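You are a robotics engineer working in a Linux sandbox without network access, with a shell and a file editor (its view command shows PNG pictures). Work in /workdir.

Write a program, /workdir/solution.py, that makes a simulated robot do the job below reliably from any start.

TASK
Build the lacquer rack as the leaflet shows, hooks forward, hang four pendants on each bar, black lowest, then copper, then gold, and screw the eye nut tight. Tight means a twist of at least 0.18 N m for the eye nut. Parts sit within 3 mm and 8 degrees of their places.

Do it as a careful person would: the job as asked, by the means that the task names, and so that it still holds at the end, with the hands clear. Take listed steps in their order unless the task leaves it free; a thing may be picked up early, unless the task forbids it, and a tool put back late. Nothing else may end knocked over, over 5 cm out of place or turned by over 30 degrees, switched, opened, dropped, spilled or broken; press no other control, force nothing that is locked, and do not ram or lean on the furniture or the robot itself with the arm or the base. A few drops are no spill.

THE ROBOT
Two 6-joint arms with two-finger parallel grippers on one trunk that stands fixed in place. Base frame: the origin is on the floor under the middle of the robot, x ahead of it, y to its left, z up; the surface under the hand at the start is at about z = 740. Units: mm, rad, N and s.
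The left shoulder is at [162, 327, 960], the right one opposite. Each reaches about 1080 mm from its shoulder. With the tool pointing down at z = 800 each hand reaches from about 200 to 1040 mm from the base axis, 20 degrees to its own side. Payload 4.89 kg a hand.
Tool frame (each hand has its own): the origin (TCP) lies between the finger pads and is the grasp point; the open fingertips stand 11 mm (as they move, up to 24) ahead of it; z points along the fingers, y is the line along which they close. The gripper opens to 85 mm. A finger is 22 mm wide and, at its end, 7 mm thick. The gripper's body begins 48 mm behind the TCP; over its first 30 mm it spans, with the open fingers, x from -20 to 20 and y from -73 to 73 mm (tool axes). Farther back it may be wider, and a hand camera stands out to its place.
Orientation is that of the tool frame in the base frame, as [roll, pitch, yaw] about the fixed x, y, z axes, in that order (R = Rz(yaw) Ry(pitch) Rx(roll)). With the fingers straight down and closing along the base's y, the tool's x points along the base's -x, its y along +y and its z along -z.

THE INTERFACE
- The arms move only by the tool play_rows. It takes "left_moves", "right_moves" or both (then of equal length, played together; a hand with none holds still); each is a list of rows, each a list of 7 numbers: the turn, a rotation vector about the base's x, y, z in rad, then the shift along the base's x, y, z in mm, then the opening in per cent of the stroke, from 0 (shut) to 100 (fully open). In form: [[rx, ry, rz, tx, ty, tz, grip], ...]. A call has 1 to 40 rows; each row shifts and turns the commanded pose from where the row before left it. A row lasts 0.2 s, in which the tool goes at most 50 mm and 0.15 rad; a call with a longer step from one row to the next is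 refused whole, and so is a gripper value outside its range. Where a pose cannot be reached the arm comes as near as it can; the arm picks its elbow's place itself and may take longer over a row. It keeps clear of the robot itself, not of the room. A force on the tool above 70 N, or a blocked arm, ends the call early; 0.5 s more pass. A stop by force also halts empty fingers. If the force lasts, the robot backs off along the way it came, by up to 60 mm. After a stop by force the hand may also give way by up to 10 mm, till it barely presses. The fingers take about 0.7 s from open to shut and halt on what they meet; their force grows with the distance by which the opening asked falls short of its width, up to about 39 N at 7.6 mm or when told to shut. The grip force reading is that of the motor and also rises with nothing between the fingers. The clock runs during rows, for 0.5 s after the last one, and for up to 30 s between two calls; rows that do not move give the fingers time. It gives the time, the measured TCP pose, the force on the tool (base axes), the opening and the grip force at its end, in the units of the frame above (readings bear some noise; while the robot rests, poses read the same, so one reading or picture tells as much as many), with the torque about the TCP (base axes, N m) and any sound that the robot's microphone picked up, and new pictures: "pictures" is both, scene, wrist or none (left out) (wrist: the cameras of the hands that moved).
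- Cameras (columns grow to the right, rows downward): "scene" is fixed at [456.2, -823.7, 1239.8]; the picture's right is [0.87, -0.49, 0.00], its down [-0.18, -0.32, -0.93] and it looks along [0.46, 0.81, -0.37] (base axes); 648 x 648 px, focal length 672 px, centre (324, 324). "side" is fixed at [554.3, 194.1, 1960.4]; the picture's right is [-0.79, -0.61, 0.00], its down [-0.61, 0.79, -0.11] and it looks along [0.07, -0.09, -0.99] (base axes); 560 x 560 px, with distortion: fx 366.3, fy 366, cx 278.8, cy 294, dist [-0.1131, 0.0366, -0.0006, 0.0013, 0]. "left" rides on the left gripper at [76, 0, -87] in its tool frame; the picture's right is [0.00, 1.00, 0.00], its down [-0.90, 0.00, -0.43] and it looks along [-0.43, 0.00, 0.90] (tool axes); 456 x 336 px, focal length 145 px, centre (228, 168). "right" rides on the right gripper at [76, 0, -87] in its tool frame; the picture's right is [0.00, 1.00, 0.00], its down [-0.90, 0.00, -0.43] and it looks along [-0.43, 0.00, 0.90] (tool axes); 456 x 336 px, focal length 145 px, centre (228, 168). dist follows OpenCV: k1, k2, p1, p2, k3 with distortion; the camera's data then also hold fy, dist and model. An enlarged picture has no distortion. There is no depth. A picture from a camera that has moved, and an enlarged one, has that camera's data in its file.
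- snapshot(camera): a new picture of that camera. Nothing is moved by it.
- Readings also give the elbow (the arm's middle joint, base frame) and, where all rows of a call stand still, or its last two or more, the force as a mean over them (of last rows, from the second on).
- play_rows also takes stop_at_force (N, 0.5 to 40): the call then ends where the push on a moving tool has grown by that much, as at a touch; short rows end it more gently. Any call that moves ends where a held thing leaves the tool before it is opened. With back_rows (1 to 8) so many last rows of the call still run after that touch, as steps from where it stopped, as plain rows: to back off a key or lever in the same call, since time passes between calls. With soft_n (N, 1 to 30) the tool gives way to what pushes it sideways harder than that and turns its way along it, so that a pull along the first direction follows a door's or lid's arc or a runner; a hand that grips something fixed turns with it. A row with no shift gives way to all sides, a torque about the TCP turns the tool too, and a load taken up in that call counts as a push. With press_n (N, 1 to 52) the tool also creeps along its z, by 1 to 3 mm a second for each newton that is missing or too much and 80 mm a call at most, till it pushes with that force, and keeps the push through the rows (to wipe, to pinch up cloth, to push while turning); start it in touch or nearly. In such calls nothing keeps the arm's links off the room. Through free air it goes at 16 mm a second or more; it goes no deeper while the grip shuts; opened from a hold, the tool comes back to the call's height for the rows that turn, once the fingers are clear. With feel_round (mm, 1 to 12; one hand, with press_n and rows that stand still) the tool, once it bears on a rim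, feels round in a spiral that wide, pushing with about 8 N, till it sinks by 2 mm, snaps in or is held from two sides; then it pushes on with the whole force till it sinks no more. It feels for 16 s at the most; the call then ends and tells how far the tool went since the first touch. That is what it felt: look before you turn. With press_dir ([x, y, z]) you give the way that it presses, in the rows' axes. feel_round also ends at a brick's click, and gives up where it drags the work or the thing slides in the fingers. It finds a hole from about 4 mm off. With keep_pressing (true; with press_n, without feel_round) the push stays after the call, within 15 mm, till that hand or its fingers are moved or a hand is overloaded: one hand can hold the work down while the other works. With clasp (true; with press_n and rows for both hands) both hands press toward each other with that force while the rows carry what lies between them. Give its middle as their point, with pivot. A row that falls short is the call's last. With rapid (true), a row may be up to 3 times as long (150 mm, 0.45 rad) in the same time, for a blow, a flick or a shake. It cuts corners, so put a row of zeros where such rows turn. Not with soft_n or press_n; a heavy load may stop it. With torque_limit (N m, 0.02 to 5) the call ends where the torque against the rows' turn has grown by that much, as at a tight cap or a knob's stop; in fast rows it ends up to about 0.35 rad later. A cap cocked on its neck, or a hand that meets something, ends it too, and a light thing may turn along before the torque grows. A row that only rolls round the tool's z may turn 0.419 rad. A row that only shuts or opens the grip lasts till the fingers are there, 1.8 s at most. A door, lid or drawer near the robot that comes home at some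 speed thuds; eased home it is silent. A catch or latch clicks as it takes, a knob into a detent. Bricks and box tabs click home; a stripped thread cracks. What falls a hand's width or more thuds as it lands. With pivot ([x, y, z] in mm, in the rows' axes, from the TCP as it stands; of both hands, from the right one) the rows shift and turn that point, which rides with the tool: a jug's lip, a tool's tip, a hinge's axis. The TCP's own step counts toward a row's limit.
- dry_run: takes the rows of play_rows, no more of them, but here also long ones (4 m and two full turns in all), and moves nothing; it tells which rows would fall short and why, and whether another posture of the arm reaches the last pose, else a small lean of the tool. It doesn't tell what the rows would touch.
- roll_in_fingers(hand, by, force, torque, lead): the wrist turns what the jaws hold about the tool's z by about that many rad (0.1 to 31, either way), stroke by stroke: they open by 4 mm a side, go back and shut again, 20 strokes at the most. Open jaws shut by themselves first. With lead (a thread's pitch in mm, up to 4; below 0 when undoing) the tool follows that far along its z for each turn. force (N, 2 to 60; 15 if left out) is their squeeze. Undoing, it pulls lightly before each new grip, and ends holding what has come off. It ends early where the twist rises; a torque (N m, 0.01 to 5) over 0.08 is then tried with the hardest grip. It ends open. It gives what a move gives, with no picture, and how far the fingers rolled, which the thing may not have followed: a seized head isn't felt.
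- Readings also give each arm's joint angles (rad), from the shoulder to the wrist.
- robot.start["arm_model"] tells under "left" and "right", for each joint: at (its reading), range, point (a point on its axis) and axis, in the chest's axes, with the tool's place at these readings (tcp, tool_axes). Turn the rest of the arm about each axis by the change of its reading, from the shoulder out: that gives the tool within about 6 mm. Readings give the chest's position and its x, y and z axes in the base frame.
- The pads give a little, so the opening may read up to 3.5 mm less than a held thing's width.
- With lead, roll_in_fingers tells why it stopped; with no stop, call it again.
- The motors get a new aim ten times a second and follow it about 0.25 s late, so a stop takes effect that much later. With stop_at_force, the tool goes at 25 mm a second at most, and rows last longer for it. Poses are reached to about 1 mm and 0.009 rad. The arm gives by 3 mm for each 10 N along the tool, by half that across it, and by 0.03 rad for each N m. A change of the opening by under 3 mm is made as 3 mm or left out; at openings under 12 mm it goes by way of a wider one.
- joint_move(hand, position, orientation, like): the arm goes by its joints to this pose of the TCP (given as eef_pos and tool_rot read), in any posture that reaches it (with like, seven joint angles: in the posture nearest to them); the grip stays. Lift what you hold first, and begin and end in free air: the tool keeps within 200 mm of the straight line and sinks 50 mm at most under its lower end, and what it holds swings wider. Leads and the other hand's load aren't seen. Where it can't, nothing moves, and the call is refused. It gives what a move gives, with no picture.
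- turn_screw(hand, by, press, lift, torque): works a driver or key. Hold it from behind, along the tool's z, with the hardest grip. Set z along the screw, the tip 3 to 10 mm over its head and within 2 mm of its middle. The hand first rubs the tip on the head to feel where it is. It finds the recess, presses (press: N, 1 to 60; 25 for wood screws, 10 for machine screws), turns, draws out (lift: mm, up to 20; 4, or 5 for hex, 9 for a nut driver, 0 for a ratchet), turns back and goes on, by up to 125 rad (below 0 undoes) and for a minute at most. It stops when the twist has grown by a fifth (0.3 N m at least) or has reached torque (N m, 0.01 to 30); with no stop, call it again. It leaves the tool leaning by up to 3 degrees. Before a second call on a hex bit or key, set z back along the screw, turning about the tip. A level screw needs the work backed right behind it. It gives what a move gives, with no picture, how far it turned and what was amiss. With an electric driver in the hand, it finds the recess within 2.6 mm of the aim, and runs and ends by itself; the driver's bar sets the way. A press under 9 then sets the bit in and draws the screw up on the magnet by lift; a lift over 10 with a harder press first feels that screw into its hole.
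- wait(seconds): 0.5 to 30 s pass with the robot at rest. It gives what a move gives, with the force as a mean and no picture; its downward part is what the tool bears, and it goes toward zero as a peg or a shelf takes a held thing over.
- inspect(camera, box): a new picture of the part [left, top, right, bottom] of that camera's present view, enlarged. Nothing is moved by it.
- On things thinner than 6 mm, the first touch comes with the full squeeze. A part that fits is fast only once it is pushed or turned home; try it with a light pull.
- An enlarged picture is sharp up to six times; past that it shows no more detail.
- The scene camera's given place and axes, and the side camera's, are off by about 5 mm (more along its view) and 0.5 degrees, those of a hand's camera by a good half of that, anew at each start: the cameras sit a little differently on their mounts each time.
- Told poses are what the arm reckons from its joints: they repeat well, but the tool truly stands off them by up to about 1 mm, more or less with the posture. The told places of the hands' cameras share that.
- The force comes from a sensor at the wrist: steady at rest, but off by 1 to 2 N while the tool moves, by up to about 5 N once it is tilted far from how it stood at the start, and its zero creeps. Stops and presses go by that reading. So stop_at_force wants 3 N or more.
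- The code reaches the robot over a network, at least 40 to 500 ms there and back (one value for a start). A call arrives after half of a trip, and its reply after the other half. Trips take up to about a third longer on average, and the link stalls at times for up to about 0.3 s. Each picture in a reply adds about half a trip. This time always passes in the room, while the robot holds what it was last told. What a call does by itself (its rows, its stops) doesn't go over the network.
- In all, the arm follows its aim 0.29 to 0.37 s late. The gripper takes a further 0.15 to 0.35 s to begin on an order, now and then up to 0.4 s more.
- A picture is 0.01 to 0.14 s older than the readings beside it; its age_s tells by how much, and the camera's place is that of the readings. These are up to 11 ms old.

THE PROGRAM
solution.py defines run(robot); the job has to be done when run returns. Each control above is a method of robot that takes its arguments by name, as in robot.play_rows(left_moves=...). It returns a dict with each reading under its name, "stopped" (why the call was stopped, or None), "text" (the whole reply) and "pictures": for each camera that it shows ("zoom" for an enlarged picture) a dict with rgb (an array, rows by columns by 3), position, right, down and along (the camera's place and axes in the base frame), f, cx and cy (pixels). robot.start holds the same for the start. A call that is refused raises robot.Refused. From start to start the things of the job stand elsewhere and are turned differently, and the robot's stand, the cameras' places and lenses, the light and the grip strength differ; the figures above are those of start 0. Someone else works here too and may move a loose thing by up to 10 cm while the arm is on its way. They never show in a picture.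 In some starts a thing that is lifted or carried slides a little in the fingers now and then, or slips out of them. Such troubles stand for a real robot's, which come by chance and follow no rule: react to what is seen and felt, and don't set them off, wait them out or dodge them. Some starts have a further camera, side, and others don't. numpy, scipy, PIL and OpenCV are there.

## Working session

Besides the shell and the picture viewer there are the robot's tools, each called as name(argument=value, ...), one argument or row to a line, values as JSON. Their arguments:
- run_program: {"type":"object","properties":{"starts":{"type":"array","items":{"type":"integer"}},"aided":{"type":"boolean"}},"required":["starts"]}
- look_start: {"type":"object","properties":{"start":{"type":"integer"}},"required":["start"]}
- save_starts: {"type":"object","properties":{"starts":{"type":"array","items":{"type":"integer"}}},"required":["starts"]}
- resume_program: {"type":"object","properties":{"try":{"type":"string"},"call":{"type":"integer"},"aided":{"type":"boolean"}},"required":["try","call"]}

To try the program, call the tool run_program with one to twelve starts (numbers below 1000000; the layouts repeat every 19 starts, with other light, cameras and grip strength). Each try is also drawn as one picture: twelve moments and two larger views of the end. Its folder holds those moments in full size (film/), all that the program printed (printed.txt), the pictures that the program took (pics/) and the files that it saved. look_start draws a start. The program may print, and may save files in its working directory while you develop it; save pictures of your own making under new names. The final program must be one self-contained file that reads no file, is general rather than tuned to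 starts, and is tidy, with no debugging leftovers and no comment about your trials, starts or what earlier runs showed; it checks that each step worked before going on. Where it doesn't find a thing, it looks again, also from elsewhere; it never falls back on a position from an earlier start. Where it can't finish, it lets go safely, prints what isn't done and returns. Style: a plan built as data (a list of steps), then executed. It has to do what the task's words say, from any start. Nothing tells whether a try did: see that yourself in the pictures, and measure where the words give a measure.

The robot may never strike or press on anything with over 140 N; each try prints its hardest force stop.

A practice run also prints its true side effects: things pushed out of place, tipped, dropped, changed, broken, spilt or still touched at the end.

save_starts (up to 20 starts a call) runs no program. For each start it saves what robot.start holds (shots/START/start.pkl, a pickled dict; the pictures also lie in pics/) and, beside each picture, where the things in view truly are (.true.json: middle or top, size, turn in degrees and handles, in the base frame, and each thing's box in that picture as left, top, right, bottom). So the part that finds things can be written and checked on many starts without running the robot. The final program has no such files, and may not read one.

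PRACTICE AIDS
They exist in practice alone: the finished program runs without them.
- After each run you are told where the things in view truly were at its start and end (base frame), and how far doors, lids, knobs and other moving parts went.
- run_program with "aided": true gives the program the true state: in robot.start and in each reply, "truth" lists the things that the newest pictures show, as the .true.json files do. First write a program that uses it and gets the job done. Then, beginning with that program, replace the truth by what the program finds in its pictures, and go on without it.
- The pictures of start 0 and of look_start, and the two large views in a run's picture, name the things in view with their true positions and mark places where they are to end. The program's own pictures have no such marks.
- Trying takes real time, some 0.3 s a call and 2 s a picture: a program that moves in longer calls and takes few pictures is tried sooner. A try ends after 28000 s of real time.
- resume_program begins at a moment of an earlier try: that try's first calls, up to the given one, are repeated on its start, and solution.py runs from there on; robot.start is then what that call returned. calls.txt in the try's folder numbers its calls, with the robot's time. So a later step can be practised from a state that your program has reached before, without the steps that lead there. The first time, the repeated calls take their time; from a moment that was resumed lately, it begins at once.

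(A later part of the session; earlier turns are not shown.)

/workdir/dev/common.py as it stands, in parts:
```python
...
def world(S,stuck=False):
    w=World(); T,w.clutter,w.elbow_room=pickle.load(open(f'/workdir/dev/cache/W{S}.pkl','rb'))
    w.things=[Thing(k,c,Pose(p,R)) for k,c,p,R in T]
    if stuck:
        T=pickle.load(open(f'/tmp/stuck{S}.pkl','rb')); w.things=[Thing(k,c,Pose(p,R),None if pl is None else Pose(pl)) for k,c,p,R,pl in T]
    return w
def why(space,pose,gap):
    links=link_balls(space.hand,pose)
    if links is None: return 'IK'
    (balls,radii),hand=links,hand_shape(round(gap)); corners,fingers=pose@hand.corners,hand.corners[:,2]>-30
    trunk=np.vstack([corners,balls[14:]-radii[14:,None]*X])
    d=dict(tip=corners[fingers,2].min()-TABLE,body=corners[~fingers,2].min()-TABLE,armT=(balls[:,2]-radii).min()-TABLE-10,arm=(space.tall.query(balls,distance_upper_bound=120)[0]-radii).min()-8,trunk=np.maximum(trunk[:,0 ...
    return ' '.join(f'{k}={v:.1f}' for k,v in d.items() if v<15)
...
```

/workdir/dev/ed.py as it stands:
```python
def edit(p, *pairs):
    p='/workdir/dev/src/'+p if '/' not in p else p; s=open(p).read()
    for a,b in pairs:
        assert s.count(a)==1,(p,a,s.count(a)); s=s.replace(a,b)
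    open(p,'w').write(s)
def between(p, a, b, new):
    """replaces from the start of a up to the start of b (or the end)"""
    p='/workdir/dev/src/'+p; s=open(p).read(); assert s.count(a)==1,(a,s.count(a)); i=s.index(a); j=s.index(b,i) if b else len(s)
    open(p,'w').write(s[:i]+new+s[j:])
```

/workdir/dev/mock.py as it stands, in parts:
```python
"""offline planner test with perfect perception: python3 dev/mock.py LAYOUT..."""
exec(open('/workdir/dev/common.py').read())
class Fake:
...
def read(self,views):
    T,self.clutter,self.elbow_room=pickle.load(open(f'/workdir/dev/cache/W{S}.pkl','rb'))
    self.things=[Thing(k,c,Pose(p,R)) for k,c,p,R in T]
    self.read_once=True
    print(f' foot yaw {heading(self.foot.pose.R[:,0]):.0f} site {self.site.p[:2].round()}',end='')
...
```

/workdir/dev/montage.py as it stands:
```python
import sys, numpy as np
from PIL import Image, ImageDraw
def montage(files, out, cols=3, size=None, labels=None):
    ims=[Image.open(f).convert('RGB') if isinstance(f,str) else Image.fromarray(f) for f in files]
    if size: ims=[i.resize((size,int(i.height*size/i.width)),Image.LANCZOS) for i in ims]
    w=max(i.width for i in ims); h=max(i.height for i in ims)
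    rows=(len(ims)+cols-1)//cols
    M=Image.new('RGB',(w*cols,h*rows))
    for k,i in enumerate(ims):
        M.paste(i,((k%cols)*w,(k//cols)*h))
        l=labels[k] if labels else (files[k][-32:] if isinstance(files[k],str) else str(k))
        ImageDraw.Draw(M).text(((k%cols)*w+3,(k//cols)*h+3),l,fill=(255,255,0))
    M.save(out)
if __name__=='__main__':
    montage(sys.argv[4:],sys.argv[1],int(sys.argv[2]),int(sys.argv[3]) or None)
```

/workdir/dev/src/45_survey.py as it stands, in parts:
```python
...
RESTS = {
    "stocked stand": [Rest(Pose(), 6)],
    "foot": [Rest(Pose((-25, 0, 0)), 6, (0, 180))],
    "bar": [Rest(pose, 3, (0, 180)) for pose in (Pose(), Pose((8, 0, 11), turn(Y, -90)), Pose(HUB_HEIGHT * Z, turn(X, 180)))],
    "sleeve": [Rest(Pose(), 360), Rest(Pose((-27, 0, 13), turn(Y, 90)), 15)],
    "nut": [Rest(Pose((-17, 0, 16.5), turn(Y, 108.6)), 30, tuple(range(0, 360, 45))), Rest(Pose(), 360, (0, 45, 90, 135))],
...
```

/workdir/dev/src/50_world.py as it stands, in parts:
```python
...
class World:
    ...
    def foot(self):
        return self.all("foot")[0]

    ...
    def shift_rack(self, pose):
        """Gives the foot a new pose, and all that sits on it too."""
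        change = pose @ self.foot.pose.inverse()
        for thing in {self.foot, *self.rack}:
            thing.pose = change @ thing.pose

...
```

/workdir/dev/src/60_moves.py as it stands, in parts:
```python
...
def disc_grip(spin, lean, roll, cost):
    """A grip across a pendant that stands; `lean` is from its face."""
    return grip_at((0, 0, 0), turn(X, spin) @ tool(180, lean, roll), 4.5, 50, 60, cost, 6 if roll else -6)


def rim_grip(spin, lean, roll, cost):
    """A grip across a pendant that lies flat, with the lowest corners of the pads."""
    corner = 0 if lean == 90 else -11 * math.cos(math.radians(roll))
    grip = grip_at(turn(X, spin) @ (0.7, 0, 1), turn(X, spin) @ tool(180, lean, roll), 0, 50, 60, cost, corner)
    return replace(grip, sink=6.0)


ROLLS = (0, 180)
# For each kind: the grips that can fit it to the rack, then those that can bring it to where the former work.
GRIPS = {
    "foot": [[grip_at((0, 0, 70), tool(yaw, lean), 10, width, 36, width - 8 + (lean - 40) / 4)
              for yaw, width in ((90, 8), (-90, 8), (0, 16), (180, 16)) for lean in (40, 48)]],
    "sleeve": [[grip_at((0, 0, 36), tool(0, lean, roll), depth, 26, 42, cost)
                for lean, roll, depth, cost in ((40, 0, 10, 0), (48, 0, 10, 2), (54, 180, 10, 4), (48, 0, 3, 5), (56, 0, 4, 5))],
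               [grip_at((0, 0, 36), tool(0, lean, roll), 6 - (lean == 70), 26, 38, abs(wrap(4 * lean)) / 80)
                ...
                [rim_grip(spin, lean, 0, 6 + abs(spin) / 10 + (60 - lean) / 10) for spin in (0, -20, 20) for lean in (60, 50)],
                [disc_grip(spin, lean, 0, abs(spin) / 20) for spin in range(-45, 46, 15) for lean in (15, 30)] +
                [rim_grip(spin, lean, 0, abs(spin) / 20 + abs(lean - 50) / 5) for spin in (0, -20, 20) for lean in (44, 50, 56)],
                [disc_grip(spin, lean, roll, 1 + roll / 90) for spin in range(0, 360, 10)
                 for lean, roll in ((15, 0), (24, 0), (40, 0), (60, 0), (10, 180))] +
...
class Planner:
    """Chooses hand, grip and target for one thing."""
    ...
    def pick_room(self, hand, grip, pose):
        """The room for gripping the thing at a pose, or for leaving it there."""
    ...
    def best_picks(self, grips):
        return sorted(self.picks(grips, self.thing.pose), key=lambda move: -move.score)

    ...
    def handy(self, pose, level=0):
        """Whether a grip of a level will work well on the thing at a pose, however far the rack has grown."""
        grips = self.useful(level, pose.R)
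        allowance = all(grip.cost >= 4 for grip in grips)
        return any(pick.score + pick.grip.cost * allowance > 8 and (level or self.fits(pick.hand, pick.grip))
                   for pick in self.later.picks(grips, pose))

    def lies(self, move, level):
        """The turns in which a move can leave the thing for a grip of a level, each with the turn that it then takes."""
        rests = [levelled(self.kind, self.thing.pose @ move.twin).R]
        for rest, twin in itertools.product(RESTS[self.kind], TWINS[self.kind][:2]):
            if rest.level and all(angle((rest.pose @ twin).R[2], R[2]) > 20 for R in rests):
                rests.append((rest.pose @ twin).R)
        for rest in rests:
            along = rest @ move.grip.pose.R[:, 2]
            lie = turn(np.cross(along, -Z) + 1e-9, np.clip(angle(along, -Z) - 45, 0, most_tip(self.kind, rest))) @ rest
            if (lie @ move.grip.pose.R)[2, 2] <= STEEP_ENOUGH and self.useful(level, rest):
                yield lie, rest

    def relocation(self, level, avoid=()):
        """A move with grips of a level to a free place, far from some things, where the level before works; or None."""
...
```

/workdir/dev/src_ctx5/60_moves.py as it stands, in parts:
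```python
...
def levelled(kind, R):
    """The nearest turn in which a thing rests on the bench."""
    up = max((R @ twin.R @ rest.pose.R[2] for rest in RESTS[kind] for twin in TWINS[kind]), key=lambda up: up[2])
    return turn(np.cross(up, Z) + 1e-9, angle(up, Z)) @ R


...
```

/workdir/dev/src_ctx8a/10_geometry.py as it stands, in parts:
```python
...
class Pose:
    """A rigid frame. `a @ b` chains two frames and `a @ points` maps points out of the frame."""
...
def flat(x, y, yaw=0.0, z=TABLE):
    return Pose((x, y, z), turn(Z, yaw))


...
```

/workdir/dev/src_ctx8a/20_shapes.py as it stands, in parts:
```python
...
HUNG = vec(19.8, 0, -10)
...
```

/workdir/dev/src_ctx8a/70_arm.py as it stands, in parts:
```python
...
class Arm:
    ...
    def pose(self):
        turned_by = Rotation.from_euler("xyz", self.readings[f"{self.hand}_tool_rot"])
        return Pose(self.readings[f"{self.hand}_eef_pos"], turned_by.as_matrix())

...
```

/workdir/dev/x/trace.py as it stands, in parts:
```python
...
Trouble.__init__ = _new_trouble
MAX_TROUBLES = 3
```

```bash
cd /workdir && export OMP_NUM_THREADS=1 OPENBLAS_NUM_THREADS=1 && cat > /tmp/e3.py <<'E'
exec(open('/workdir/dev/ed.py').read())
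edit('60_moves.py',('''        rests = [levelled(self.kind, self.thing.pose @ move.twin).R]
''','''        rests = [levelled(self.kind, self.thing.pose @ move.twin).R] * (self.kind != "pendant")
'''))
E
python3 /tmp/e3.py; cat > /tmp/a8.py <<'E'
exec(open('/workdir/dev/common.py').read())
w=world(15); w.shift_rack(Pose((521,-70,740),w.foot.pose.R)); w.foot.seat=Pose()
w.things=[t for t in w.things if t.kind not in('bar','sleeve')]
t=[t for t in w.things if t.colour=='copper'][0]
for yaw in range(0,360,60):
    t.pose=flat(770,240,yaw)@RESTS['pendant'][0].pose
    P=Planner(w,t,w.foot.pose@Pose(HUNG+(0,-112.5,140))); t0=time.time()
    pk=P.best_picks(GRIPS['pendant'][1]); m=P.relocation(1)
    print(yaw,P.handy(t.pose,1),[(p.hand[0],round(p.score),GRIPS['pendant'][1].index(p.grip)) for p in pk[:6]],m and m.target.p.round(),round(time.time()-t0))
E
python3 /tmp/a8.py
```

```text
0 False [('l', 7, 22), ('l', 7, 19)] None 1
60 True [('l', 11, 18), ('l', 10, 19), ('l', 9, 16), ('l', 5, 22), ('r', 4, 22), ('l', 1, 17)] [590. 270. 765.] 1
120 True [('l', 10, 22), ('l', 6, 16), ('l', 5, 19), ('l', 5, 15), ('r', 3, 19)] None 2
180 True [('l', 10, 22)] None 1
240 False [('l', 4, 19)] None 1
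300 False [('l', 0, 22)] None 1
```

```bash
cd /workdir && export OMP_NUM_THREADS=1 OPENBLAS_NUM_THREADS=1 && cat > /tmp/a8.py <<'E'
exec(open('/workdir/dev/common.py').read())
w=world(15); w.things=[t for t in w.things if t.kind in('foot','stand','pendant')]; w.shift_rack(Pose((521,-270,740),w.foot.pose.R)); w.foot.seat=Pose()
t=[t for t in w.things if t.colour=='copper'][0]; P=Planner(w,t)
for lean in (38,42,46,50,54):
  for spin in (0,20,30):
    g=rim_grip(spin,lean,0,0)
    a=flat(580,330,180)@RESTS['pendant'][1].pose; b=flat(580,330,0)@RESTS['pendant'][0].pose
    print(lean,spin,'up',round(P.pick_room('left',g,a),1),why(P.spaces['left'],a@g.pose,50),'| flat',round(P.pick_room('left',g,b),1),why(P.spaces['left'],b@g.pose,50))
E
python3 /tmp/a8.py
```

```text
38 0 up -2.5 tip=14.3 arm=0.8 hand=-2.5 | flat -100.0 IK
38 20 up -8.9 tip=4.0 arm=-8.9 hand=-2.7 | flat -1.8 tip=4.0 arm=-1.8 hand=-3.4
38 30 up -100.0 tip=-0.3 arm=-1.1 hand=-2.8 | flat -23.2 tip=4.0 arm=-23.2 hand=-1.4
42 0 up -7.0 tip=13.3 arm=-7.0 hand=-2.4 | flat -100.0 IK
42 20 up -17.8 tip=3.0 arm=-17.8 hand=-2.7 | flat -3.2 tip=4.2 arm=-3.2 hand=-3.4
42 30 up -100.0 tip=-1.1 arm=-10.0 hand=-2.3 | flat -25.7 tip=4.2 arm=-25.7 hand=-2.4
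46 0 up -12.9 tip=12.3 arm=-12.9 hand=-2.5 | flat -100.0 IK
46 20 up -24.1 tip=2.1 arm=-24.1 hand=-2.7 | flat -1.2 tip=4.3 arm=-1.2 hand=-3.4
46 30 up -100.0 tip=-2.0 arm=-18.3 hand=-1.8 | flat -22.1 tip=4.3 arm=-22.1 hand=-2.6
50 0 up -22.5 tip=11.1 arm=-22.5 hand=-2.5 | flat -100.0 IK
50 20 up -32.2 tip=1.0 body=11.0 arm=-32.2 hand=-2.7 | flat -3.4 tip=4.1 arm=3.4 hand=-3.4
50 30 up -100.0 tip=-3.1 body=9.3 arm=-25.0 hand=-1.5 | flat -13.1 tip=4.1 arm=-13.1 hand=-2.6
54 0 up -30.1 tip=10.0 body=5.6 arm=-30.1 hand=-2.5 | flat -100.0 IK
54 20 up -100.0 tip=-0.1 body=1.6 armT=14.4 arm=-42.4 hand=-2.7 | flat -3.4 tip=4.0 arm=9.7 hand=-3.4
54 30 up -100.0 tip=-4.0 body=0.7 armT=4.6 arm=-36.1 hand=-3.2 | flat -1.2 tip=4.0 arm=-1.2 hand=-2.6
```

```bash
cd /workdir && export OMP_NUM_THREADS=1 OPENBLAS_NUM_THREADS=1 && cat > /tmp/e3.py <<'E'
exec(open('/workdir/dev/ed.py').read())
between('60_moves.py','                [disc_grip(spin, lean, 0, abs(spin) / 20) for spin in range(-45','                [disc_grip(spin, lean, roll, 1 + roll','''                [grip(spin, lean, 0, abs(spin) / 10) for spin in (0, -8, 8)
                 for grip, lean in ((disc_grip, 15), (disc_grip, 30), (rim_grip, 48), (rim_grip, 42))],
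''')
edit('60_moves.py',('''# For each kind: the grips that can fit it to the rack, then those that can bring it to where the former work.''','''# For each kind: the grips that can fit it to the rack, then in levels those that can bring it to where the former work.'''))
E
python3 /tmp/e3.py; (SEED=3 timeout 570 python3 dev/mock.py 15 3 9 2 7 -d > /tmp/mA.txt 2>&1 & SEED=2 timeout 570 python3 dev/mock.py 6 5 12 10 13 16 -d > /tmp/mB.txt 2>&1; wait); cat /tmp/mA.txt /tmp/mB.txt | grep -v "calls, sim" | cut -c1-260
```

```text
15: foot yaw 178 site [521. -70.] U0/1s F1/2s U2/3s F2/3s F1/2s F2/3s U4/4s U1/1s F2/3s F2/3s U1/2s F2/3sThe rack is built.
3: foot yaw -16 site [ 511. -120.] F0/1s F1/2s F1/1s F0/0s
  FAIL copper y-38 U0 from [568. -96.] rel [49. 39. 42.] now [568. -96. 782.] up[ 0.    0.62 -0.78] 0s: no grip on the copper pendant is free
 U4/3s F0/1s F0/0s F2/2s F1/2s U1/1s U0/1sThe rack is built.
9: foot yaw 71 site [480. -70.] U2/3s U0/1s U1/2s F0/1s F0/1s F1/2s F0/1s F0/1s F0/1s F0/1s F0/1s F0/1sThe rack is built.
2: foot yaw -150 site [ 496. -120.] F1/2s F1/2s F1/1s F1/2s
  FAIL copper y-38 F0 from [419. -38.] rel [  27. -110.    1.] now [419. -38. 742.] up[1. 0. 0.] 0s: no grip on the copper pendant is free
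 U3/3s F1/2s F1/2s U2/2s U3/3s F1/2s F0/1sThe rack is built.
7: foot yaw -179 site [500. -66.] U0/1s F2/3s U3/3s F1/2s U3/3s U0/1s F1/2s U0/1s F2/3s F1/2s F2/3s F1/1sThe rack is built.
6: foot yaw -24 site [533.  80.] F1/2s F0/1s F0/1s F1/1s F0/1s F0/1s F1/2s F0/1s F0/1s U1/3s F1/2s F0/1sThe rack is built.
5: foot yaw 180 site [520.  30.] F1/2s U3/4s F2/3s F2/3s F2/2s F2/2s U2/3s F1/2s F2/3s F1/2s F2/3s U1/2sThe rack is built.
12: foot yaw -15 site [481.  31.] F0/1s F1/2s F1/2s F0/1s
  FAIL copper y-38 U0 from [503.  76.] rel [ 9. 50. 41.] now [503.  76. 782.] up[ 0.   -0.97 -0.25] 0s: no grip on the copper pendant is free
 U0/1s U4/4s F0/1s U0/1s F1/2s U0/1s F1/2sThe rack is built.
10: foot yaw -180 site [ 568. -120.]
  FAIL black y-38 F0 from [534. -55.] rel [ 34. -65.  18.] now [534. -55. 758.] up[1. 0. 0.] 0s: no grip on the black pendant is free
 U0/1s U2/2s F1/1s F0/1s U1/2s F1/2s F1/2s U1/2s F0/0s F0/0s U1/2sThe rack is built.
13: foot yaw -178 site [ 570. -120.] F0/1s F0/0s F0/1s U0/0s F1/2s F0/1s F0/1s F0/1s F0/1s F0/1s F1/1s F1/1sThe rack is built.
16: foot yaw 175 site [500. -20.] U0/1s U3/4s F2/3s U3/4s F2/3s F1/2s F2/3s U1/2s F2/3s F1/2s F1/1s F2/2sThe rack is built.
```

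```bash
cd /workdir && awk '/Mem/{if($3>m)m=$3}END{print "max used",m}' /tmp/mem.log; awk '/Mem/{print $3}' /tmp/mem.log | tail -900 | awk 'NR%30==0' | tr '\n' ' '; cat dev/x/rec.py; cat dev/build.sh
```

```text
max used 3691
2506 3563 1287 342 372 525 

# ---- dev harness: records every call and reply
import pickle as _pickle, time as _time, traceback as _tb, zlib as _zlib
def _pack(r):
    r = dict(r)
    if r.get('pictures'):
        r['pictures'] = {k: dict(p, rgb=cv2.imencode('.png', p['rgb'])[1].tobytes()) for k, p in r['pictures'].items()}
    return r
class _Rec:
    def __init__(s, robot):
        s._r = robot; s.start = robot.start; s.Refused = robot.Refused
        s._f = open('rec.pkl', 'wb'); _pickle.dump(('start', {}, _pack(robot.start)), s._f); s.n = 0
    def __getattr__(s, name):
        def call(**kw):
            try:
                r = getattr(s._r, name)(**kw)
            except s.Refused as e:
                _pickle.dump((name, kw, str(e)), s._f); s._f.flush(); raise
            s.n += 1
            _pickle.dump((name, kw, _pack(r)), s._f); s._f.flush()
            return r
        return call
_run = run
def run(robot):
    t = _time.time(); r = _Rec(robot)
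    try: _run(r)
    except _Abort as e: print('ABORT', e)
    finally: print(f'[{r.n} calls, wall {_time.time()-t:.0f} s, cpu {_time.process_time():.0f} s, {__import__("resource").getrusage(0).ru_maxrss // 1024} MB]')
cd /workdir; if [ "$1" = final ]; then cat dev/src/*.py > solution.py; else cat dev/src/*.py dev/x/trace.py dev/x/rec.py "$@" > solution.py; fi; python3 -c "import ast;ast.parse(open('/workdir/solution.py').read())"; wc -l solution.py
```

```bash
cd /workdir && sed -i 's/^MAX_TROUBLES = 3/MAX_TROUBLES = 7/' dev/x/trace.py && bash dev/build.sh && (pgrep -f "free -m" || true) | head -2
```

```text
2123 solution.py
```

run_program(
  starts=[21,22,23,25,26,27,28,31],
)

```text
start 21: the program ran to its end; ended at 490 s after 191 calls; force stops 0; side effects: none; picture: runs/023_start21/film.png
truly, at the start (base frame, mm): rack foot middle [683.0, -138.0, 859.0], turned -60.0 degrees; spacer sleeve middle [896.0, 228.0, 767.0], turned -107.0 degrees; hook bar middle [523.0, 64.0, 748.0], turned -78.0 degrees; black fan pendant middle [605.0, 85.0, 770.0], turned -90.0 degrees; black fan pendant middle [641.0, -325.0, 770.0], turned -90.0 degrees; black fan pendant middle [713.0, 85.0, 770.0], turned -90.0 degrees; black fan pendant middle [749.0, -325.0, 770.0], turned -90.0 degrees; spacer sleeve middle [726.0, -5.0, 767.0], turned -18.0 degrees; hook bar middle [812.0, -135.0, 748.0], turned -89.0 degrees; copper fan pendant middle [605.0, -325.0, 770.0], turned -90.0 degrees; copper fan pendant middle [677.0, 85.0, 770.0], turned -90.0 degrees; copper fan pendant middle [713.0, -325.0, 770.0], turned -90.0 degrees; copper fan pendant middle [785.0, 85.0, 770.0], turned -90.0 degrees; spacer sleeve middle [529.0, -198.0, 767.0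], turned -45.0 degrees; hook bar middle [874.0, -120.0, 748.0], turned -90.0 degrees; gold fan pendant middle [641.0, 85.0, 770.0], turned -90.0 degrees
truly, at the end (base frame, mm): rack foot middle [476.0, -132.0, 859.0], turned -60.0 degrees; spacer sleeve middle [896.0, 228.0, 767.0], turned -107.0 degrees; hook bar middle [464.0, 129.0, 748.0], turned -147.0 degrees; black fan pendant middle [605.0, 85.0, 770.0], turned -90.0 degrees; black fan pendant middle [641.0, -325.0, 770.0], turned -90.0 degrees; black fan pendant middle [713.0, 85.0, 770.0], turned -90.0 degrees; black fan pendant middle [749.0, -325.0, 770.0], turned -90.0 degrees; spacer sleeve middle [726.0, -5.0, 767.0], turned -18.0 degrees; hook bar middle [812.0, -135.0, 748.0], turned -89.0 degrees; copper fan pendant middle [605.0, -325.0, 770.0], turned -90.0 degrees; copper fan pendant middle [677.0, 85.0, 770.0], turned -90.0 degrees; copper fan pendant middle [713.0, -325.0, 770.0], turned -90.0 degrees; copper fan pendant middle [785.0, 85.0, 770.0], turned -90.0 degrees; spacer sleeve middle [410.0, -300.0, 767.0], turned -45.0 degrees; hook bar middle [656.0, -79.0, 748.0], turned 150.0 degrees; gold fan pendant middle [641.0, 85.0, 770.0], turned -90.0 degrees
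clear the foot's way: stopped in row 12 (left hand): the held thing left the tool; the commanded pose is now the measured one
lay the far parts within reach: stopped in row 3 (right hand): the held thing left the tool; the commanded pose is now the measured one
lay the far parts within reach: the left hand doesn't reach that far
find the parts: the left hand doesn't reach that far
find the parts: the left hand doesn't reach that far
find the parts: the left hand doesn't reach that far
find the parts: the left hand doesn't reach that far
ABORT too many troubles: the left hand doesn't reach that far
[191 calls, wall 597 s, cpu 114 s, 269 MB]

start 22: the program ran to its end; ended at 1002 s after 356 calls; force stops 0; side effects: none; picture: runs/023_start22/film.png
truly, at the start (base frame, mm): rack foot middle [766.0, -77.0, 859.0], turned 74.0 degrees; spacer sleeve middle [948.0, 92.0, 767.0], turned 44.0 degrees; hook bar middle [594.0, -20.0, 748.0], turned 100.0 degrees; black fan pendant middle [705.0, 85.0, 770.0], turned -90.0 degrees; black fan pendant middle [741.0, -325.0, 770.0], turned -90.0 degrees; black fan pendant middle [813.0, 85.0, 770.0], turned -90.0 degrees; black fan pendant middle [849.0, -325.0, 770.0], turned -90.0 degrees; spacer sleeve middle [853.0, 163.0, 767.0], turned 177.0 degrees; hook bar middle [900.0, -150.0, 748.0], turned -93.0 degrees; copper fan pendant middle [705.0, -325.0, 770.0], turned -90.0 degrees; copper fan pendant middle [777.0, 85.0, 770.0], turned -90.0 degrees; copper fan pendant middle [813.0, -325.0, 770.0], turned -90.0 degrees; copper fan pendant middle [885.0, 85.0, 770.0], turned -90.0 degrees; spacer sleeve middle [825.0, -198.0, 767.0], turned 90.0 degrees; hook bar middle [974.0, -120.0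, 748.0], turned -90.0 degrees; gold fan pendant middle [741.0, 85.0, 770.0], turned -90.0 degrees
truly, at the end (base frame, mm): rack foot middle [565.0, -108.0, 859.0], turned 67.0 degrees; spacer sleeve middle [542.0, -99.0, 923.0], turned -68.0 degrees; hook bar middle [552.0, -103.0, 888.0], turned 67.0 degrees; black fan pendant middle [602.0, -2.0, 800.0], turned -112.0 degrees; black fan pendant middle [545.0, -140.0, 800.0], turned 68.0 degrees; black fan pendant middle [574.0, -71.0, 800.0], turned 68.0 degrees; black fan pendant middle [516.0, -210.0, 800.0], turned 68.0 degrees; spacer sleeve middle [542.0, -98.0, 853.0], turned 65.0 degrees; hook bar middle [552.0, -103.0, 958.0], turned 67.0 degrees; copper fan pendant middle [545.0, -141.0, 870.0], turned 67.0 degrees; copper fan pendant middle [573.0, -72.0, 870.0], turned 67.0 degrees; copper fan pendant middle [516.0, -210.0, 870.0], turned 67.0 degrees; copper fan pendant middle [603.0, -2.0, 870.0], turned 67.0 degrees; spacer sleeve middle [541.0, -99.0, 783.0], turned 158.0 degrees; hook bar middle [552.0, -103.0, 818.0], turned 68.0 degrees; gold fan pendant middle [574.0, -71.0, 939.0], turned -113.0 degrees
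slide the foot within reach: stopped in row 2 (right hand): the held thing left the tool; the commanded pose is now the measured one
The rack is built.
[356 calls, wall 1500 s, cpu 106 s, 260 MB]

start 23: the program ran to its end; ended at 1046 s after 381 calls; force stops 0; side effects: none; picture: runs/023_start23/film.png
truly, at the start (base frame, mm): rack foot middle [784.0, 26.0, 859.0], turned -95.0 degrees; spacer sleeve middle [800.0, 311.0, 767.0], turned 162.0 degrees; hook bar middle [587.0, 8.0, 748.0], turned -137.0 degrees; black fan pendant middle [705.0, 235.0, 770.0], turned -90.0 degrees; black fan pendant middle [741.0, -175.0, 770.0], turned -90.0 degrees; black fan pendant middle [813.0, 235.0, 770.0], turned -90.0 degrees; black fan pendant middle [849.0, -175.0, 770.0], turned -90.0 degrees; spacer sleeve middle [677.0, 313.0, 767.0], turned -154.0 degrees; hook bar middle [891.0, 46.0, 748.0], turned 94.0 degrees; copper fan pendant middle [705.0, -175.0, 770.0], turned -90.0 degrees; copper fan pendant middle [777.0, 235.0, 770.0], turned -90.0 degrees; copper fan pendant middle [813.0, -175.0, 770.0], turned -90.0 degrees; copper fan pendant middle [885.0, 235.0, 770.0], turned -90.0 degrees; spacer sleeve middle [838.0, -233.0, 767.0], turned -2.0 degrees; hook bar middle [967.0, 43.0, 748.0], turned -89.0 degrees; gold fan pendant middle [741.0, 235.0, 770.0], turned -90.0 degrees
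truly, at the end (base frame, mm): rack foot middle [545.0, 28.0, 859.0], turned -94.0 degrees; spacer sleeve middle [571.0, 27.0, 853.0], turned -157.0 degrees; hook bar middle [559.0, 27.0, 888.0], turned -95.0 degrees; black fan pendant middle [554.0, 66.0, 800.0], turned -95.0 degrees; black fan pendant middle [548.0, -10.0, 800.0], turned -95.0 degrees; black fan pendant middle [561.0, 140.0, 800.0], turned -95.0 degrees; black fan pendant middle [541.0, -84.0, 800.0], turned 85.0 degrees; spacer sleeve middle [570.0, 27.0, 783.0], turned 111.0 degrees; hook bar middle [559.0, 27.0, 958.0], turned -94.0 degrees; copper fan pendant middle [548.0, -10.0, 870.0], turned -95.0 degrees; copper fan pendant middle [554.0, 65.0, 870.0], turned -95.0 degrees; copper fan pendant middle [542.0, -84.0, 869.0], turned -95.0 degrees; copper fan pendant middle [560.0, 140.0, 870.0], turned -95.0 degrees; spacer sleeve middle [570.0, 27.0, 923.0], turned 174.0 degrees; hook bar middle [559.0, 27.0, 818.0], turned -95.0 degrees; gold fan pendant middle [554.0, 66.0, 939.0], turned -94.0 degrees
bar 1: the bar isn't where it was
The rack is built.
[381 calls, wall 1518 s, cpu 129 s, 267 MB]

start 25: the program ran to its end; ended at 1097 s after 344 calls; force stops 0; side effects: none; picture: runs/023_start25/film.png
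truly, at the start (base frame, mm): rack foot middle [786.0, 146.0, 859.0], turned 66.0 degrees; spacer sleeve middle [828.0, 429.0, 767.0], turned -118.0 degrees; hook bar middle [621.0, 96.0, 748.0], turned -100.0 degrees; black fan pendant middle [705.0, 285.0, 770.0], turned -90.0 degrees; black fan pendant middle [741.0, -125.0, 770.0], turned -90.0 degrees; black fan pendant middle [813.0, 285.0, 770.0], turned -90.0 degrees; black fan pendant middle [849.0, -125.0, 770.0], turned -90.0 degrees; spacer sleeve middle [661.0, 347.0, 767.0], turned 22.0 degrees; hook bar middle [911.0, 76.0, 748.0], turned -88.0 degrees; copper fan pendant middle [705.0, -125.0, 770.0], turned -90.0 degrees; copper fan pendant middle [777.0, 285.0, 770.0], turned -90.0 degrees; copper fan pendant middle [813.0, -125.0, 770.0], turned -90.0 degrees; copper fan pendant middle [885.0, 285.0, 770.0], turned -90.0 degrees; spacer sleeve middle [1020.0, -185.0, 767.0], turned 138.0 degrees; hook bar middle [974.0, 80.0, 748.0], turned -90.0 degrees; gold fan pendant middle [741.0, 285.0, 770.0], turned -90.0 degrees
truly, at the end (base frame, mm): rack foot middle [555.0, 70.0, 859.0], turned 66.0 degrees; spacer sleeve middle [532.0, 80.0, 853.0], turned -82.0 degrees; hook bar middle [543.0, 75.0, 888.0], turned 67.0 degrees; black fan pendant middle [505.0, -31.0, 800.0], turned -114.0 degrees; black fan pendant middle [535.0, 37.0, 800.0], turned 66.0 degrees; black fan pendant middle [595.0, 176.0, 800.0], turned -114.0 degrees; black fan pendant middle [565.0, 107.0, 800.0], turned 66.0 degrees; spacer sleeve middle [533.0, 80.0, 783.0], turned 57.0 degrees; hook bar middle [543.0, 76.0, 958.0], turned 66.0 degrees; copper fan pendant middle [535.0, 38.0, 870.0], turned 67.0 degrees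; copper fan pendant middle [505.0, -31.0, 870.0], turned -113.0 degrees; copper fan pendant middle [565.0, 106.0, 870.0], turned 67.0 degrees; copper fan pendant middle [595.0, 176.0, 869.0], turned -113.0 degrees; spacer sleeve middle [532.0, 80.0, 923.0], turned -156.0 degrees; hook bar middle [543.0, 75.0, 818.0], turned 66.0 degrees; gold fan pendant middle [505.0, -31.0, 940.0], turned -114.0 degrees
The rack is built.
[344 calls, wall 1546 s, cpu 115 s, 254 MB]

start 26: the program ran to its end; ended at 1049 s after 465 calls; force stops 0; side effects: none; picture: runs/023_start26/film.png
truly, at the start (base frame, mm): rack foot middle [660.0, -83.0, 859.0], turned -89.0 degrees; spacer sleeve middle [563.0, 48.0, 767.0], turned -118.0 degrees; hook bar middle [491.0, -137.0, 748.0], turned 91.0 degrees; black fan pendant middle [555.0, 135.0, 770.0], turned -90.0 degrees; black fan pendant middle [591.0, -275.0, 770.0], turned -90.0 degrees; black fan pendant middle [663.0, 135.0, 770.0], turned -90.0 degrees; black fan pendant middle [699.0, -275.0, 770.0], turned -90.0 degrees; spacer sleeve middle [649.0, 63.0, 767.0], turned 55.0 degrees; hook bar middle [761.0, -70.0, 748.0], turned -90.0 degrees; copper fan pendant middle [555.0, -275.0, 770.0], turned -90.0 degrees; copper fan pendant middle [627.0, 135.0, 770.0], turned -90.0 degrees; copper fan pendant middle [663.0, -275.0, 770.0], turned -90.0 degrees; copper fan pendant middle [735.0, 135.0, 770.0], turned -90.0 degrees; spacer sleeve middle [673.0, -211.0, 767.0], turned -41.0 degrees; hook bar middle [824.0, -70.0, 748.0], turned -90.0 degrees; gold fan pendant middle [591.0, 135.0, 770.0], turned -90.0 degrees
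truly, at the end (base frame, mm): rack foot middle [475.0, -74.0, 859.0], turned -89.0 degrees; spacer sleeve middle [441.0, 150.0, 767.0], turned -118.0 degrees; hook bar middle [489.0, -73.0, 818.0], turned -89.0 degrees; black fan pendant middle [555.0, 134.0, 770.0], turned -90.0 degrees; black fan pendant middle [482.0, -111.0, 800.0], turned -89.0 degrees; black fan pendant middle [480.0, -36.0, 799.0], turned -89.0 degrees; black fan pendant middle [479.0, 39.0, 799.0], turned -89.0 degrees; spacer sleeve middle [500.0, -73.0, 783.0], turned -48.0 degrees; hook bar middle [761.0, -70.0, 748.0], turned -90.0 degrees; copper fan pendant middle [555.0, -275.0, 770.0], turned -90.0 degrees; copper fan pendant middle [627.0, 135.0, 770.0], turned -90.0 degrees; copper fan pendant middle [663.0, -275.0, 770.0], turned -90.0 degrees; copper fan pendant middle [735.0, 135.0, 770.0], turned -90.0 degrees; spacer sleeve middle [673.0, -211.0, 767.0], turned -41.0 degrees; hook bar middle [770.0, 227.0, 748.0], turned 0.0 degrees; gold fan pendant middle [591.0, 135.0, 770.0], turned -90.0 degrees
clear the foot's way: stopped in row 5 (right hand): the held thing left the tool; the commanded pose is now the measured one
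black pendant 1: stopped in row 4 (left hand): the held thing left the tool; the commanded pose is now the measured one
black pendant 4: no grip on the black pendant is free
black pendant 4: no grip on the black pendant is free
black pendant 4: no grip on the black pendant is free
black pendant 4: no grip on the black pendant is free
black pendant 4: no grip on the black pendant is free
ABORT too many troubles: no grip on the black pendant is free
[465 calls, wall 1155 s, cpu 209 s, 275 MB]

start 27: the program ran to its end; ended at 1046 s after 393 calls; force stops 0; side effects: none; picture: runs/023_start27/film.png
truly, at the start (base frame, mm): rack foot middle [622.0, -49.0, 859.0], turned -73.0 degrees; spacer sleeve middle [819.0, 199.0, 767.0], turned -90.0 degrees; hook bar middle [417.0, 0.0, 748.0], turned -87.0 degrees; black fan pendant middle [555.0, 185.0, 770.0], turned -90.0 degrees; black fan pendant middle [591.0, -225.0, 770.0], turned -90.0 degrees; black fan pendant middle [663.0, 185.0, 770.0], turned -90.0 degrees; black fan pendant middle [699.0, -225.0, 770.0], turned -90.0 degrees; spacer sleeve middle [676.0, 90.0, 767.0], turned -113.0 degrees; hook bar middle [783.0, -4.0, 748.0], turned -93.0 degrees; copper fan pendant middle [555.0, -225.0, 770.0], turned -90.0 degrees; copper fan pendant middle [627.0, 185.0, 770.0], turned -90.0 degrees; copper fan pendant middle [663.0, -225.0, 770.0], turned -90.0 degrees; copper fan pendant middle [735.0, 185.0, 770.0], turned -90.0 degrees; spacer sleeve middle [808.0, -268.0, 767.0], turned -150.0 degrees; hook bar middle [709.0, 311.0, 748.0], turned -163.0 degrees; gold fan pendant middle [591.0, 185.0, 770.0], turned -90.0 degrees
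truly, at the end (base frame, mm): rack foot middle [476.0, -25.0, 859.0], turned -72.0 degrees; spacer sleeve middle [500.0, -17.0, 923.0], turned 164.0 degrees; hook bar middle [489.0, -21.0, 818.0], turned -73.0 degrees; black fan pendant middle [470.0, 13.0, 800.0], turned -73.0 degrees; black fan pendant middle [492.0, -58.0, 800.0], turned -73.0 degrees; black fan pendant middle [448.0, 84.0, 800.0], turned -73.0 degrees; black fan pendant middle [515.0, -131.0, 800.0], turned -73.0 degrees; spacer sleeve middle [499.0, -17.0, 783.0], turned 178.0 degrees; hook bar middle [489.0, -21.0, 888.0], turned -72.0 degrees; copper fan pendant middle [493.0, -59.0, 870.0], turned -72.0 degrees; copper fan pendant middle [470.0, 12.0, 870.0], turned -72.0 degrees; copper fan pendant middle [516.0, -130.0, 870.0], turned -72.0 degrees; copper fan pendant middle [447.0, 84.0, 870.0], turned -72.0 degrees; spacer sleeve middle [499.0, -17.0, 853.0], turned 138.0 degrees; hook bar middle [489.0, -20.0, 958.0], turned -72.0 degrees; gold fan pendant middle [470.0, 13.0, 939.0], turned -72.0 degrees
sleeve 2: the sleeve isn't where it was
The rack is built.
[393 calls, wall 1457 s, cpu 141 s, 270 MB]

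start 28: the program ran to its end; ended at 949 s after 328 calls; force stops 0; side effects: none; picture: runs/023_start28/film.png
truly, at the start (base frame, mm): rack foot middle [724.0, -50.0, 859.0], turned 161.0 degrees; spacer sleeve middle [843.0, 207.0, 767.0], turned 28.0 degrees; hook bar middle [508.0, -57.0, 748.0], turned -104.0 degrees; black fan pendant middle [655.0, 135.0, 770.0], turned -90.0 degrees; black fan pendant middle [691.0, -275.0, 770.0], turned -90.0 degrees; black fan pendant middle [763.0, 135.0, 770.0], turned -90.0 degrees; black fan pendant middle [799.0, -275.0, 770.0], turned -90.0 degrees; spacer sleeve middle [624.0, 209.0, 767.0], turned 173.0 degrees; hook bar middle [861.0, -70.0, 748.0], turned -90.0 degrees; copper fan pendant middle [655.0, -275.0, 770.0], turned -90.0 degrees; copper fan pendant middle [727.0, 135.0, 770.0], turned -90.0 degrees; copper fan pendant middle [763.0, -275.0, 770.0], turned -90.0 degrees; copper fan pendant middle [835.0, 135.0, 770.0], turned -90.0 degrees; spacer sleeve middle [952.0, -326.0, 767.0], turned 153.0 degrees; hook bar middle [924.0, -70.0, 748.0], turned -90.0 degrees; gold fan pendant middle [691.0, 135.0, 770.0], turned -90.0 degrees
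truly, at the end (base frame, mm): rack foot middle [527.0, -46.0, 859.0], turned 161.0 degrees; spacer sleeve middle [518.0, -69.0, 853.0], turned -51.0 degrees; hook bar middle [522.0, -59.0, 818.0], turned 161.0 degrees; black fan pendant middle [560.0, -64.0, 800.0], turned 161.0 degrees; black fan pendant middle [631.0, -89.0, 800.0], turned 161.0 degrees; black fan pendant middle [489.0, -40.0, 800.0], turned 161.0 degrees; black fan pendant middle [418.0, -15.0, 800.0], turned 161.0 degrees; spacer sleeve middle [519.0, -70.0, 783.0], turned 153.0 degrees; hook bar middle [522.0, -59.0, 958.0], turned 161.0 degrees; copper fan pendant middle [560.0, -64.0, 870.0], turned 161.0 degrees; copper fan pendant middle [490.0, -40.0, 870.0], turned 161.0 degrees; copper fan pendant middle [631.0, -89.0, 870.0], turned 161.0 degrees; copper fan pendant middle [418.0, -15.0, 870.0], turned 161.0 degrees; spacer sleeve middle [518.0, -70.0, 923.0], turned 118.0 degrees; hook bar middle [522.0, -59.0, 888.0], turned 161.0 degrees; gold fan pendant middle [561.0, -64.0, 939.0], turned 161.0 degrees
The rack is built.
[328 calls, wall 1389 s, cpu 99 s, 252 MB]

start 31: the program ran to its end; ended at 995 s after 331 calls; force stops 0; side effects: none; picture: runs/023_start31/film.png
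truly, at the start (base frame, mm): rack foot middle [724.0, 60.0, 859.0], turned 75.0 degrees; spacer sleeve middle [979.0, 285.0, 767.0], turned 135.0 degrees; hook bar middle [551.0, 4.0, 748.0], turned 84.0 degrees; black fan pendant middle [655.0, 235.0, 770.0], turned -90.0 degrees; black fan pendant middle [691.0, -175.0, 770.0], turned -90.0 degrees; black fan pendant middle [763.0, 235.0, 770.0], turned -90.0 degrees; black fan pendant middle [799.0, -175.0, 770.0], turned -90.0 degrees; spacer sleeve middle [911.0, 205.0, 767.0], turned 69.0 degrees; hook bar middle [849.0, 3.0, 748.0], turned -86.0 degrees; copper fan pendant middle [655.0, -175.0, 770.0], turned -90.0 degrees; copper fan pendant middle [727.0, 235.0, 770.0], turned -90.0 degrees; copper fan pendant middle [763.0, -175.0, 770.0], turned -90.0 degrees; copper fan pendant middle [835.0, 235.0, 770.0], turned -90.0 degrees; spacer sleeve middle [713.0, -234.0, 767.0], turned -177.0 degrees; hook bar middle [922.0, 31.0, 748.0], turned -90.0 degrees; gold fan pendant middle [691.0, 235.0, 770.0], turned -90.0 degrees
truly, at the end (base frame, mm): rack foot middle [504.0, 22.0, 859.0], turned 75.0 degrees; spacer sleeve middle [479.0, 29.0, 923.0], turned -165.0 degrees; hook bar middle [490.0, 26.0, 958.0], turned 75.0 degrees; black fan pendant middle [507.0, 60.0, 800.0], turned 76.0 degrees; black fan pendant middle [489.0, -13.0, 800.0], turned 76.0 degrees; black fan pendant middle [525.0, 133.0, 800.0], turned -104.0 degrees; black fan pendant middle [470.0, -86.0, 800.0], turned 76.0 degrees; spacer sleeve middle [480.0, 29.0, 783.0], turned -50.0 degrees; hook bar middle [490.0, 26.0, 888.0], turned 75.0 degrees; copper fan pendant middle [488.0, -13.0, 870.0], turned 75.0 degrees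; copper fan pendant middle [468.0, -85.0, 870.0], turned -105.0 degrees; copper fan pendant middle [508.0, 60.0, 870.0], turned 75.0 degrees; copper fan pendant middle [527.0, 132.0, 870.0], turned -105.0 degrees; spacer sleeve middle [479.0, 29.0, 853.0], turned 2.0 degrees; hook bar middle [490.0, 26.0, 818.0], turned 76.0 degrees; gold fan pendant middle [507.0, 60.0, 939.0], turned -105.0 degrees
The rack is built.
[331 calls, wall 1541 s, cpu 100 s, 254 MB]
```

View /workdir/runs/023_start25/film.png

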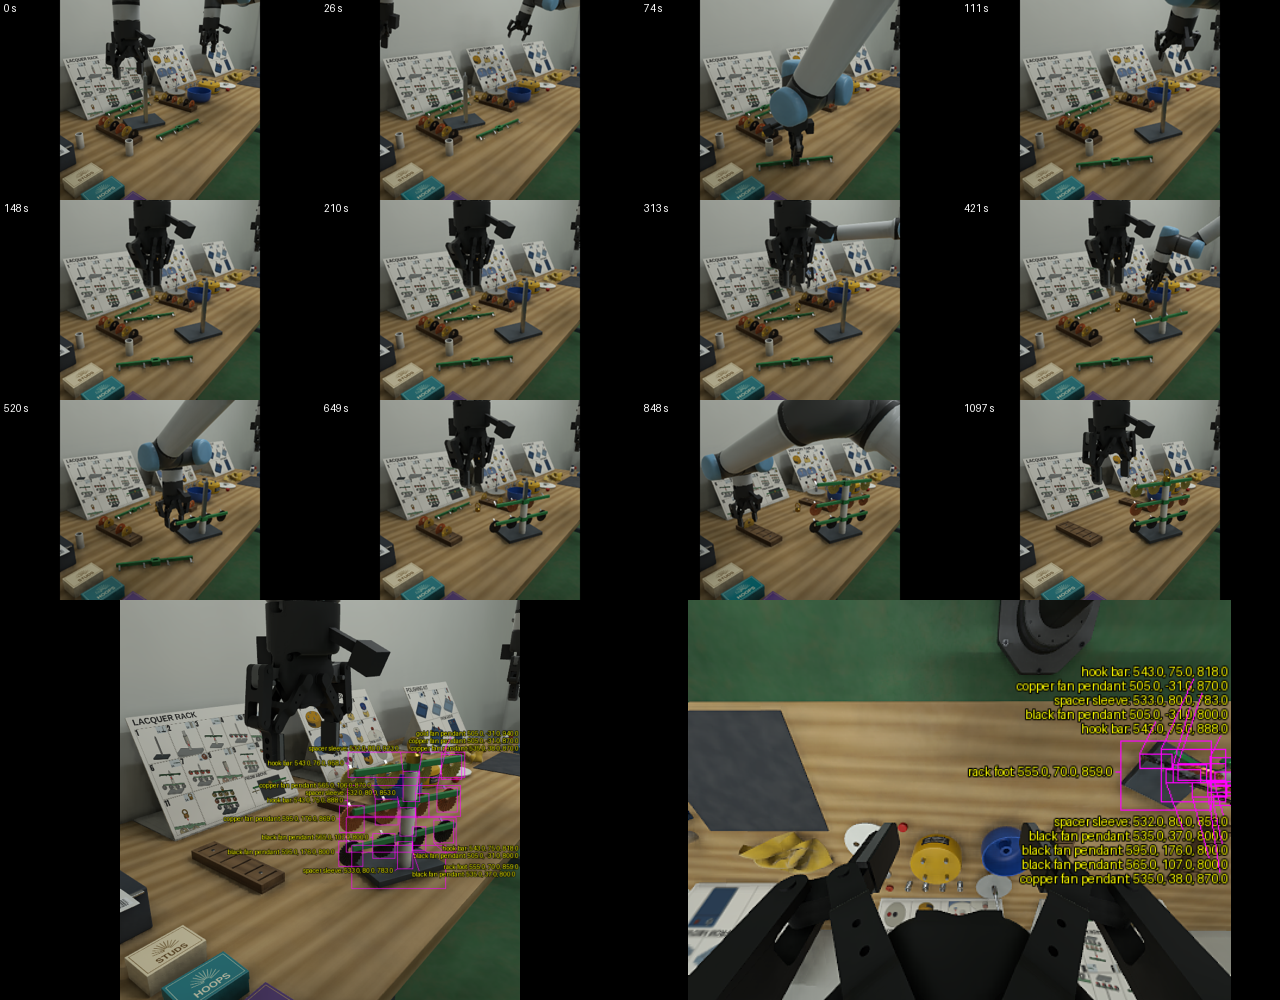

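```bash
cd /workdir && cat > dev/tf.sh <<'E'
# dev/tf.sh RUN: the trace, filtered
grep -Ev "play l [0-9]+ \{\} .* gap 85|fit see_seated|fit measure_rack|follow_foot|search_fallen" runs/$1/trace.txt | sed -e 's/stopped in row \([0-9]*\) ([a-z]* hand): /ROW\1 /; s/; the commanded.*//; s/the force on the tool changed by as much as was asked.*/touch/; s/    play/ p/'
E
bash dev/tf.sh 023_start21 | grep -E "PICK|TROUBLE|EXAMINE|->" | cut -c1-140; for s in 22 23 25 27 28 31; do grep "roll" runs/023_start$s/trace.txt | cut -c1-200 | tail -1; done
```

```text
[25 37s] PICK sleeve (527,-199,740) right w26 lean0>0 s12 -> (410,-300,740) up (0.00,0.00,1.00)
[35 72s] PICK bar (534,66,740) left w22 lean0>0 s12 -> (470,120,740) up (0.00,0.00,1.00)
[41 87s] TROUBLE ROW12 the held thing left the tool
[67 130s] EXAMINE bar(490,103,749)up(0.00,0.00,1.00)
[73 158s]   -> bar(491,103,749)up(-0.00,-0.00,1.00)
[73 158s] PICK bar (491,103,740) left w22 lean0>63 s12 -> (470,120,740) up (-0.00,-0.00,1.00)
[83 200s] PICK foot (704,-126,740) right w8 lean40>-61 s20 -> (496,-120,740) up (0.00,0.00,1.00)
[99 240s] PICK bar (885,-120,740) right w5 lean35>0 s6 -> (650,-90,740) up (0.00,0.00,1.00)
[110 268s] PICK nut (777,-394,756) right wNone lean0>60 s8 -> (740,-240,757) up (-0.95,0.00,-0.32)
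[115 280s] TROUBLE ROW3 the held thing left the tool
[148 331s] EXAMINE nut(764,-389,754)up(-0.94,0.10,-0.32)
[155 365s]   -> nut(765,-389,754)up(0.95,0.00,-0.32)
[155 365s] PICK nut (773,-388,757) right wNone lean0>99 s4 -> (530,-420,757) up (-0.95,0.00,-0.32)
[164 414s] EXAMINE nut(522,-421,754)up(-0.95,0.00,-0.32)
[170 431s]   -> nut(525,-422,754)up(0.95,0.00,-0.32)
[170 431s] PICK nut (533,-423,757) left w26 lean43>-6 s10 -> (470,-450,745) up (-0.22,0.00,0.97)
[181 478s] TROUBLE the left hand doesn't reach that far
[183 480s] TROUBLE the left hand doesn't reach that far
[185 483s] TROUBLE the left hand doesn't reach that far
[187 485s] TROUBLE the left hand doesn't reach that far
[189 487s] TROUBLE the left hand doesn't reach that far
[191 489s] TROUBLE the left hand doesn't reach that far
[347 984s]    roll r 0 {'by': 31, 'lead': 1, 'torqu': 0.28, 'force': 20} (541.2,-97.9,990.5) F (1.0,0.4,-0.2) gap 40.0 the twist at the wrist rose to the torque asked for
[372 1028s]    roll r 0 {'by': 31, 'lead': 1, 'torqu': 0.28, 'force': 20} (570.6,26.9,995.2) F (0.1,0.3,-1.0) gap 38.9 the twist at the wrist rose to the torque asked for
[335 1074s]    roll r 0 {'by': 31, 'lead': 1, 'torqu': 0.28, 'force': 20} (532.3,79.8,995.4) F (-0.1,-0.3,-0.6) gap 38.9 the twist at the wrist rose to the torque asked for
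[384 1029s]    roll r 0 {'by': 31, 'lead': 1, 'torqu': 0.28, 'force': 20} (500.5,-17.5,993.0) F (0.5,0.6,0.1) gap 39.2 the twist at the wrist rose to the torque asked for
[319 929s]    roll r 0 {'by': 31, 'lead': 1, 'torqu': 0.28, 'force': 20} (518.9,-70.5,994.5) F (-0.2,0.7,-0.7) gap 39.9 the twist at the wrist rose to the torque asked for
[322 973s]    roll r 0 {'by': 31, 'lead': 1, 'torqu': 0.28, 'force': 20} (479.5,28.2,995.6) F (-1.1,-0.1,0.7) gap 38.9 the twist at the wrist rose to the torque asked for
```

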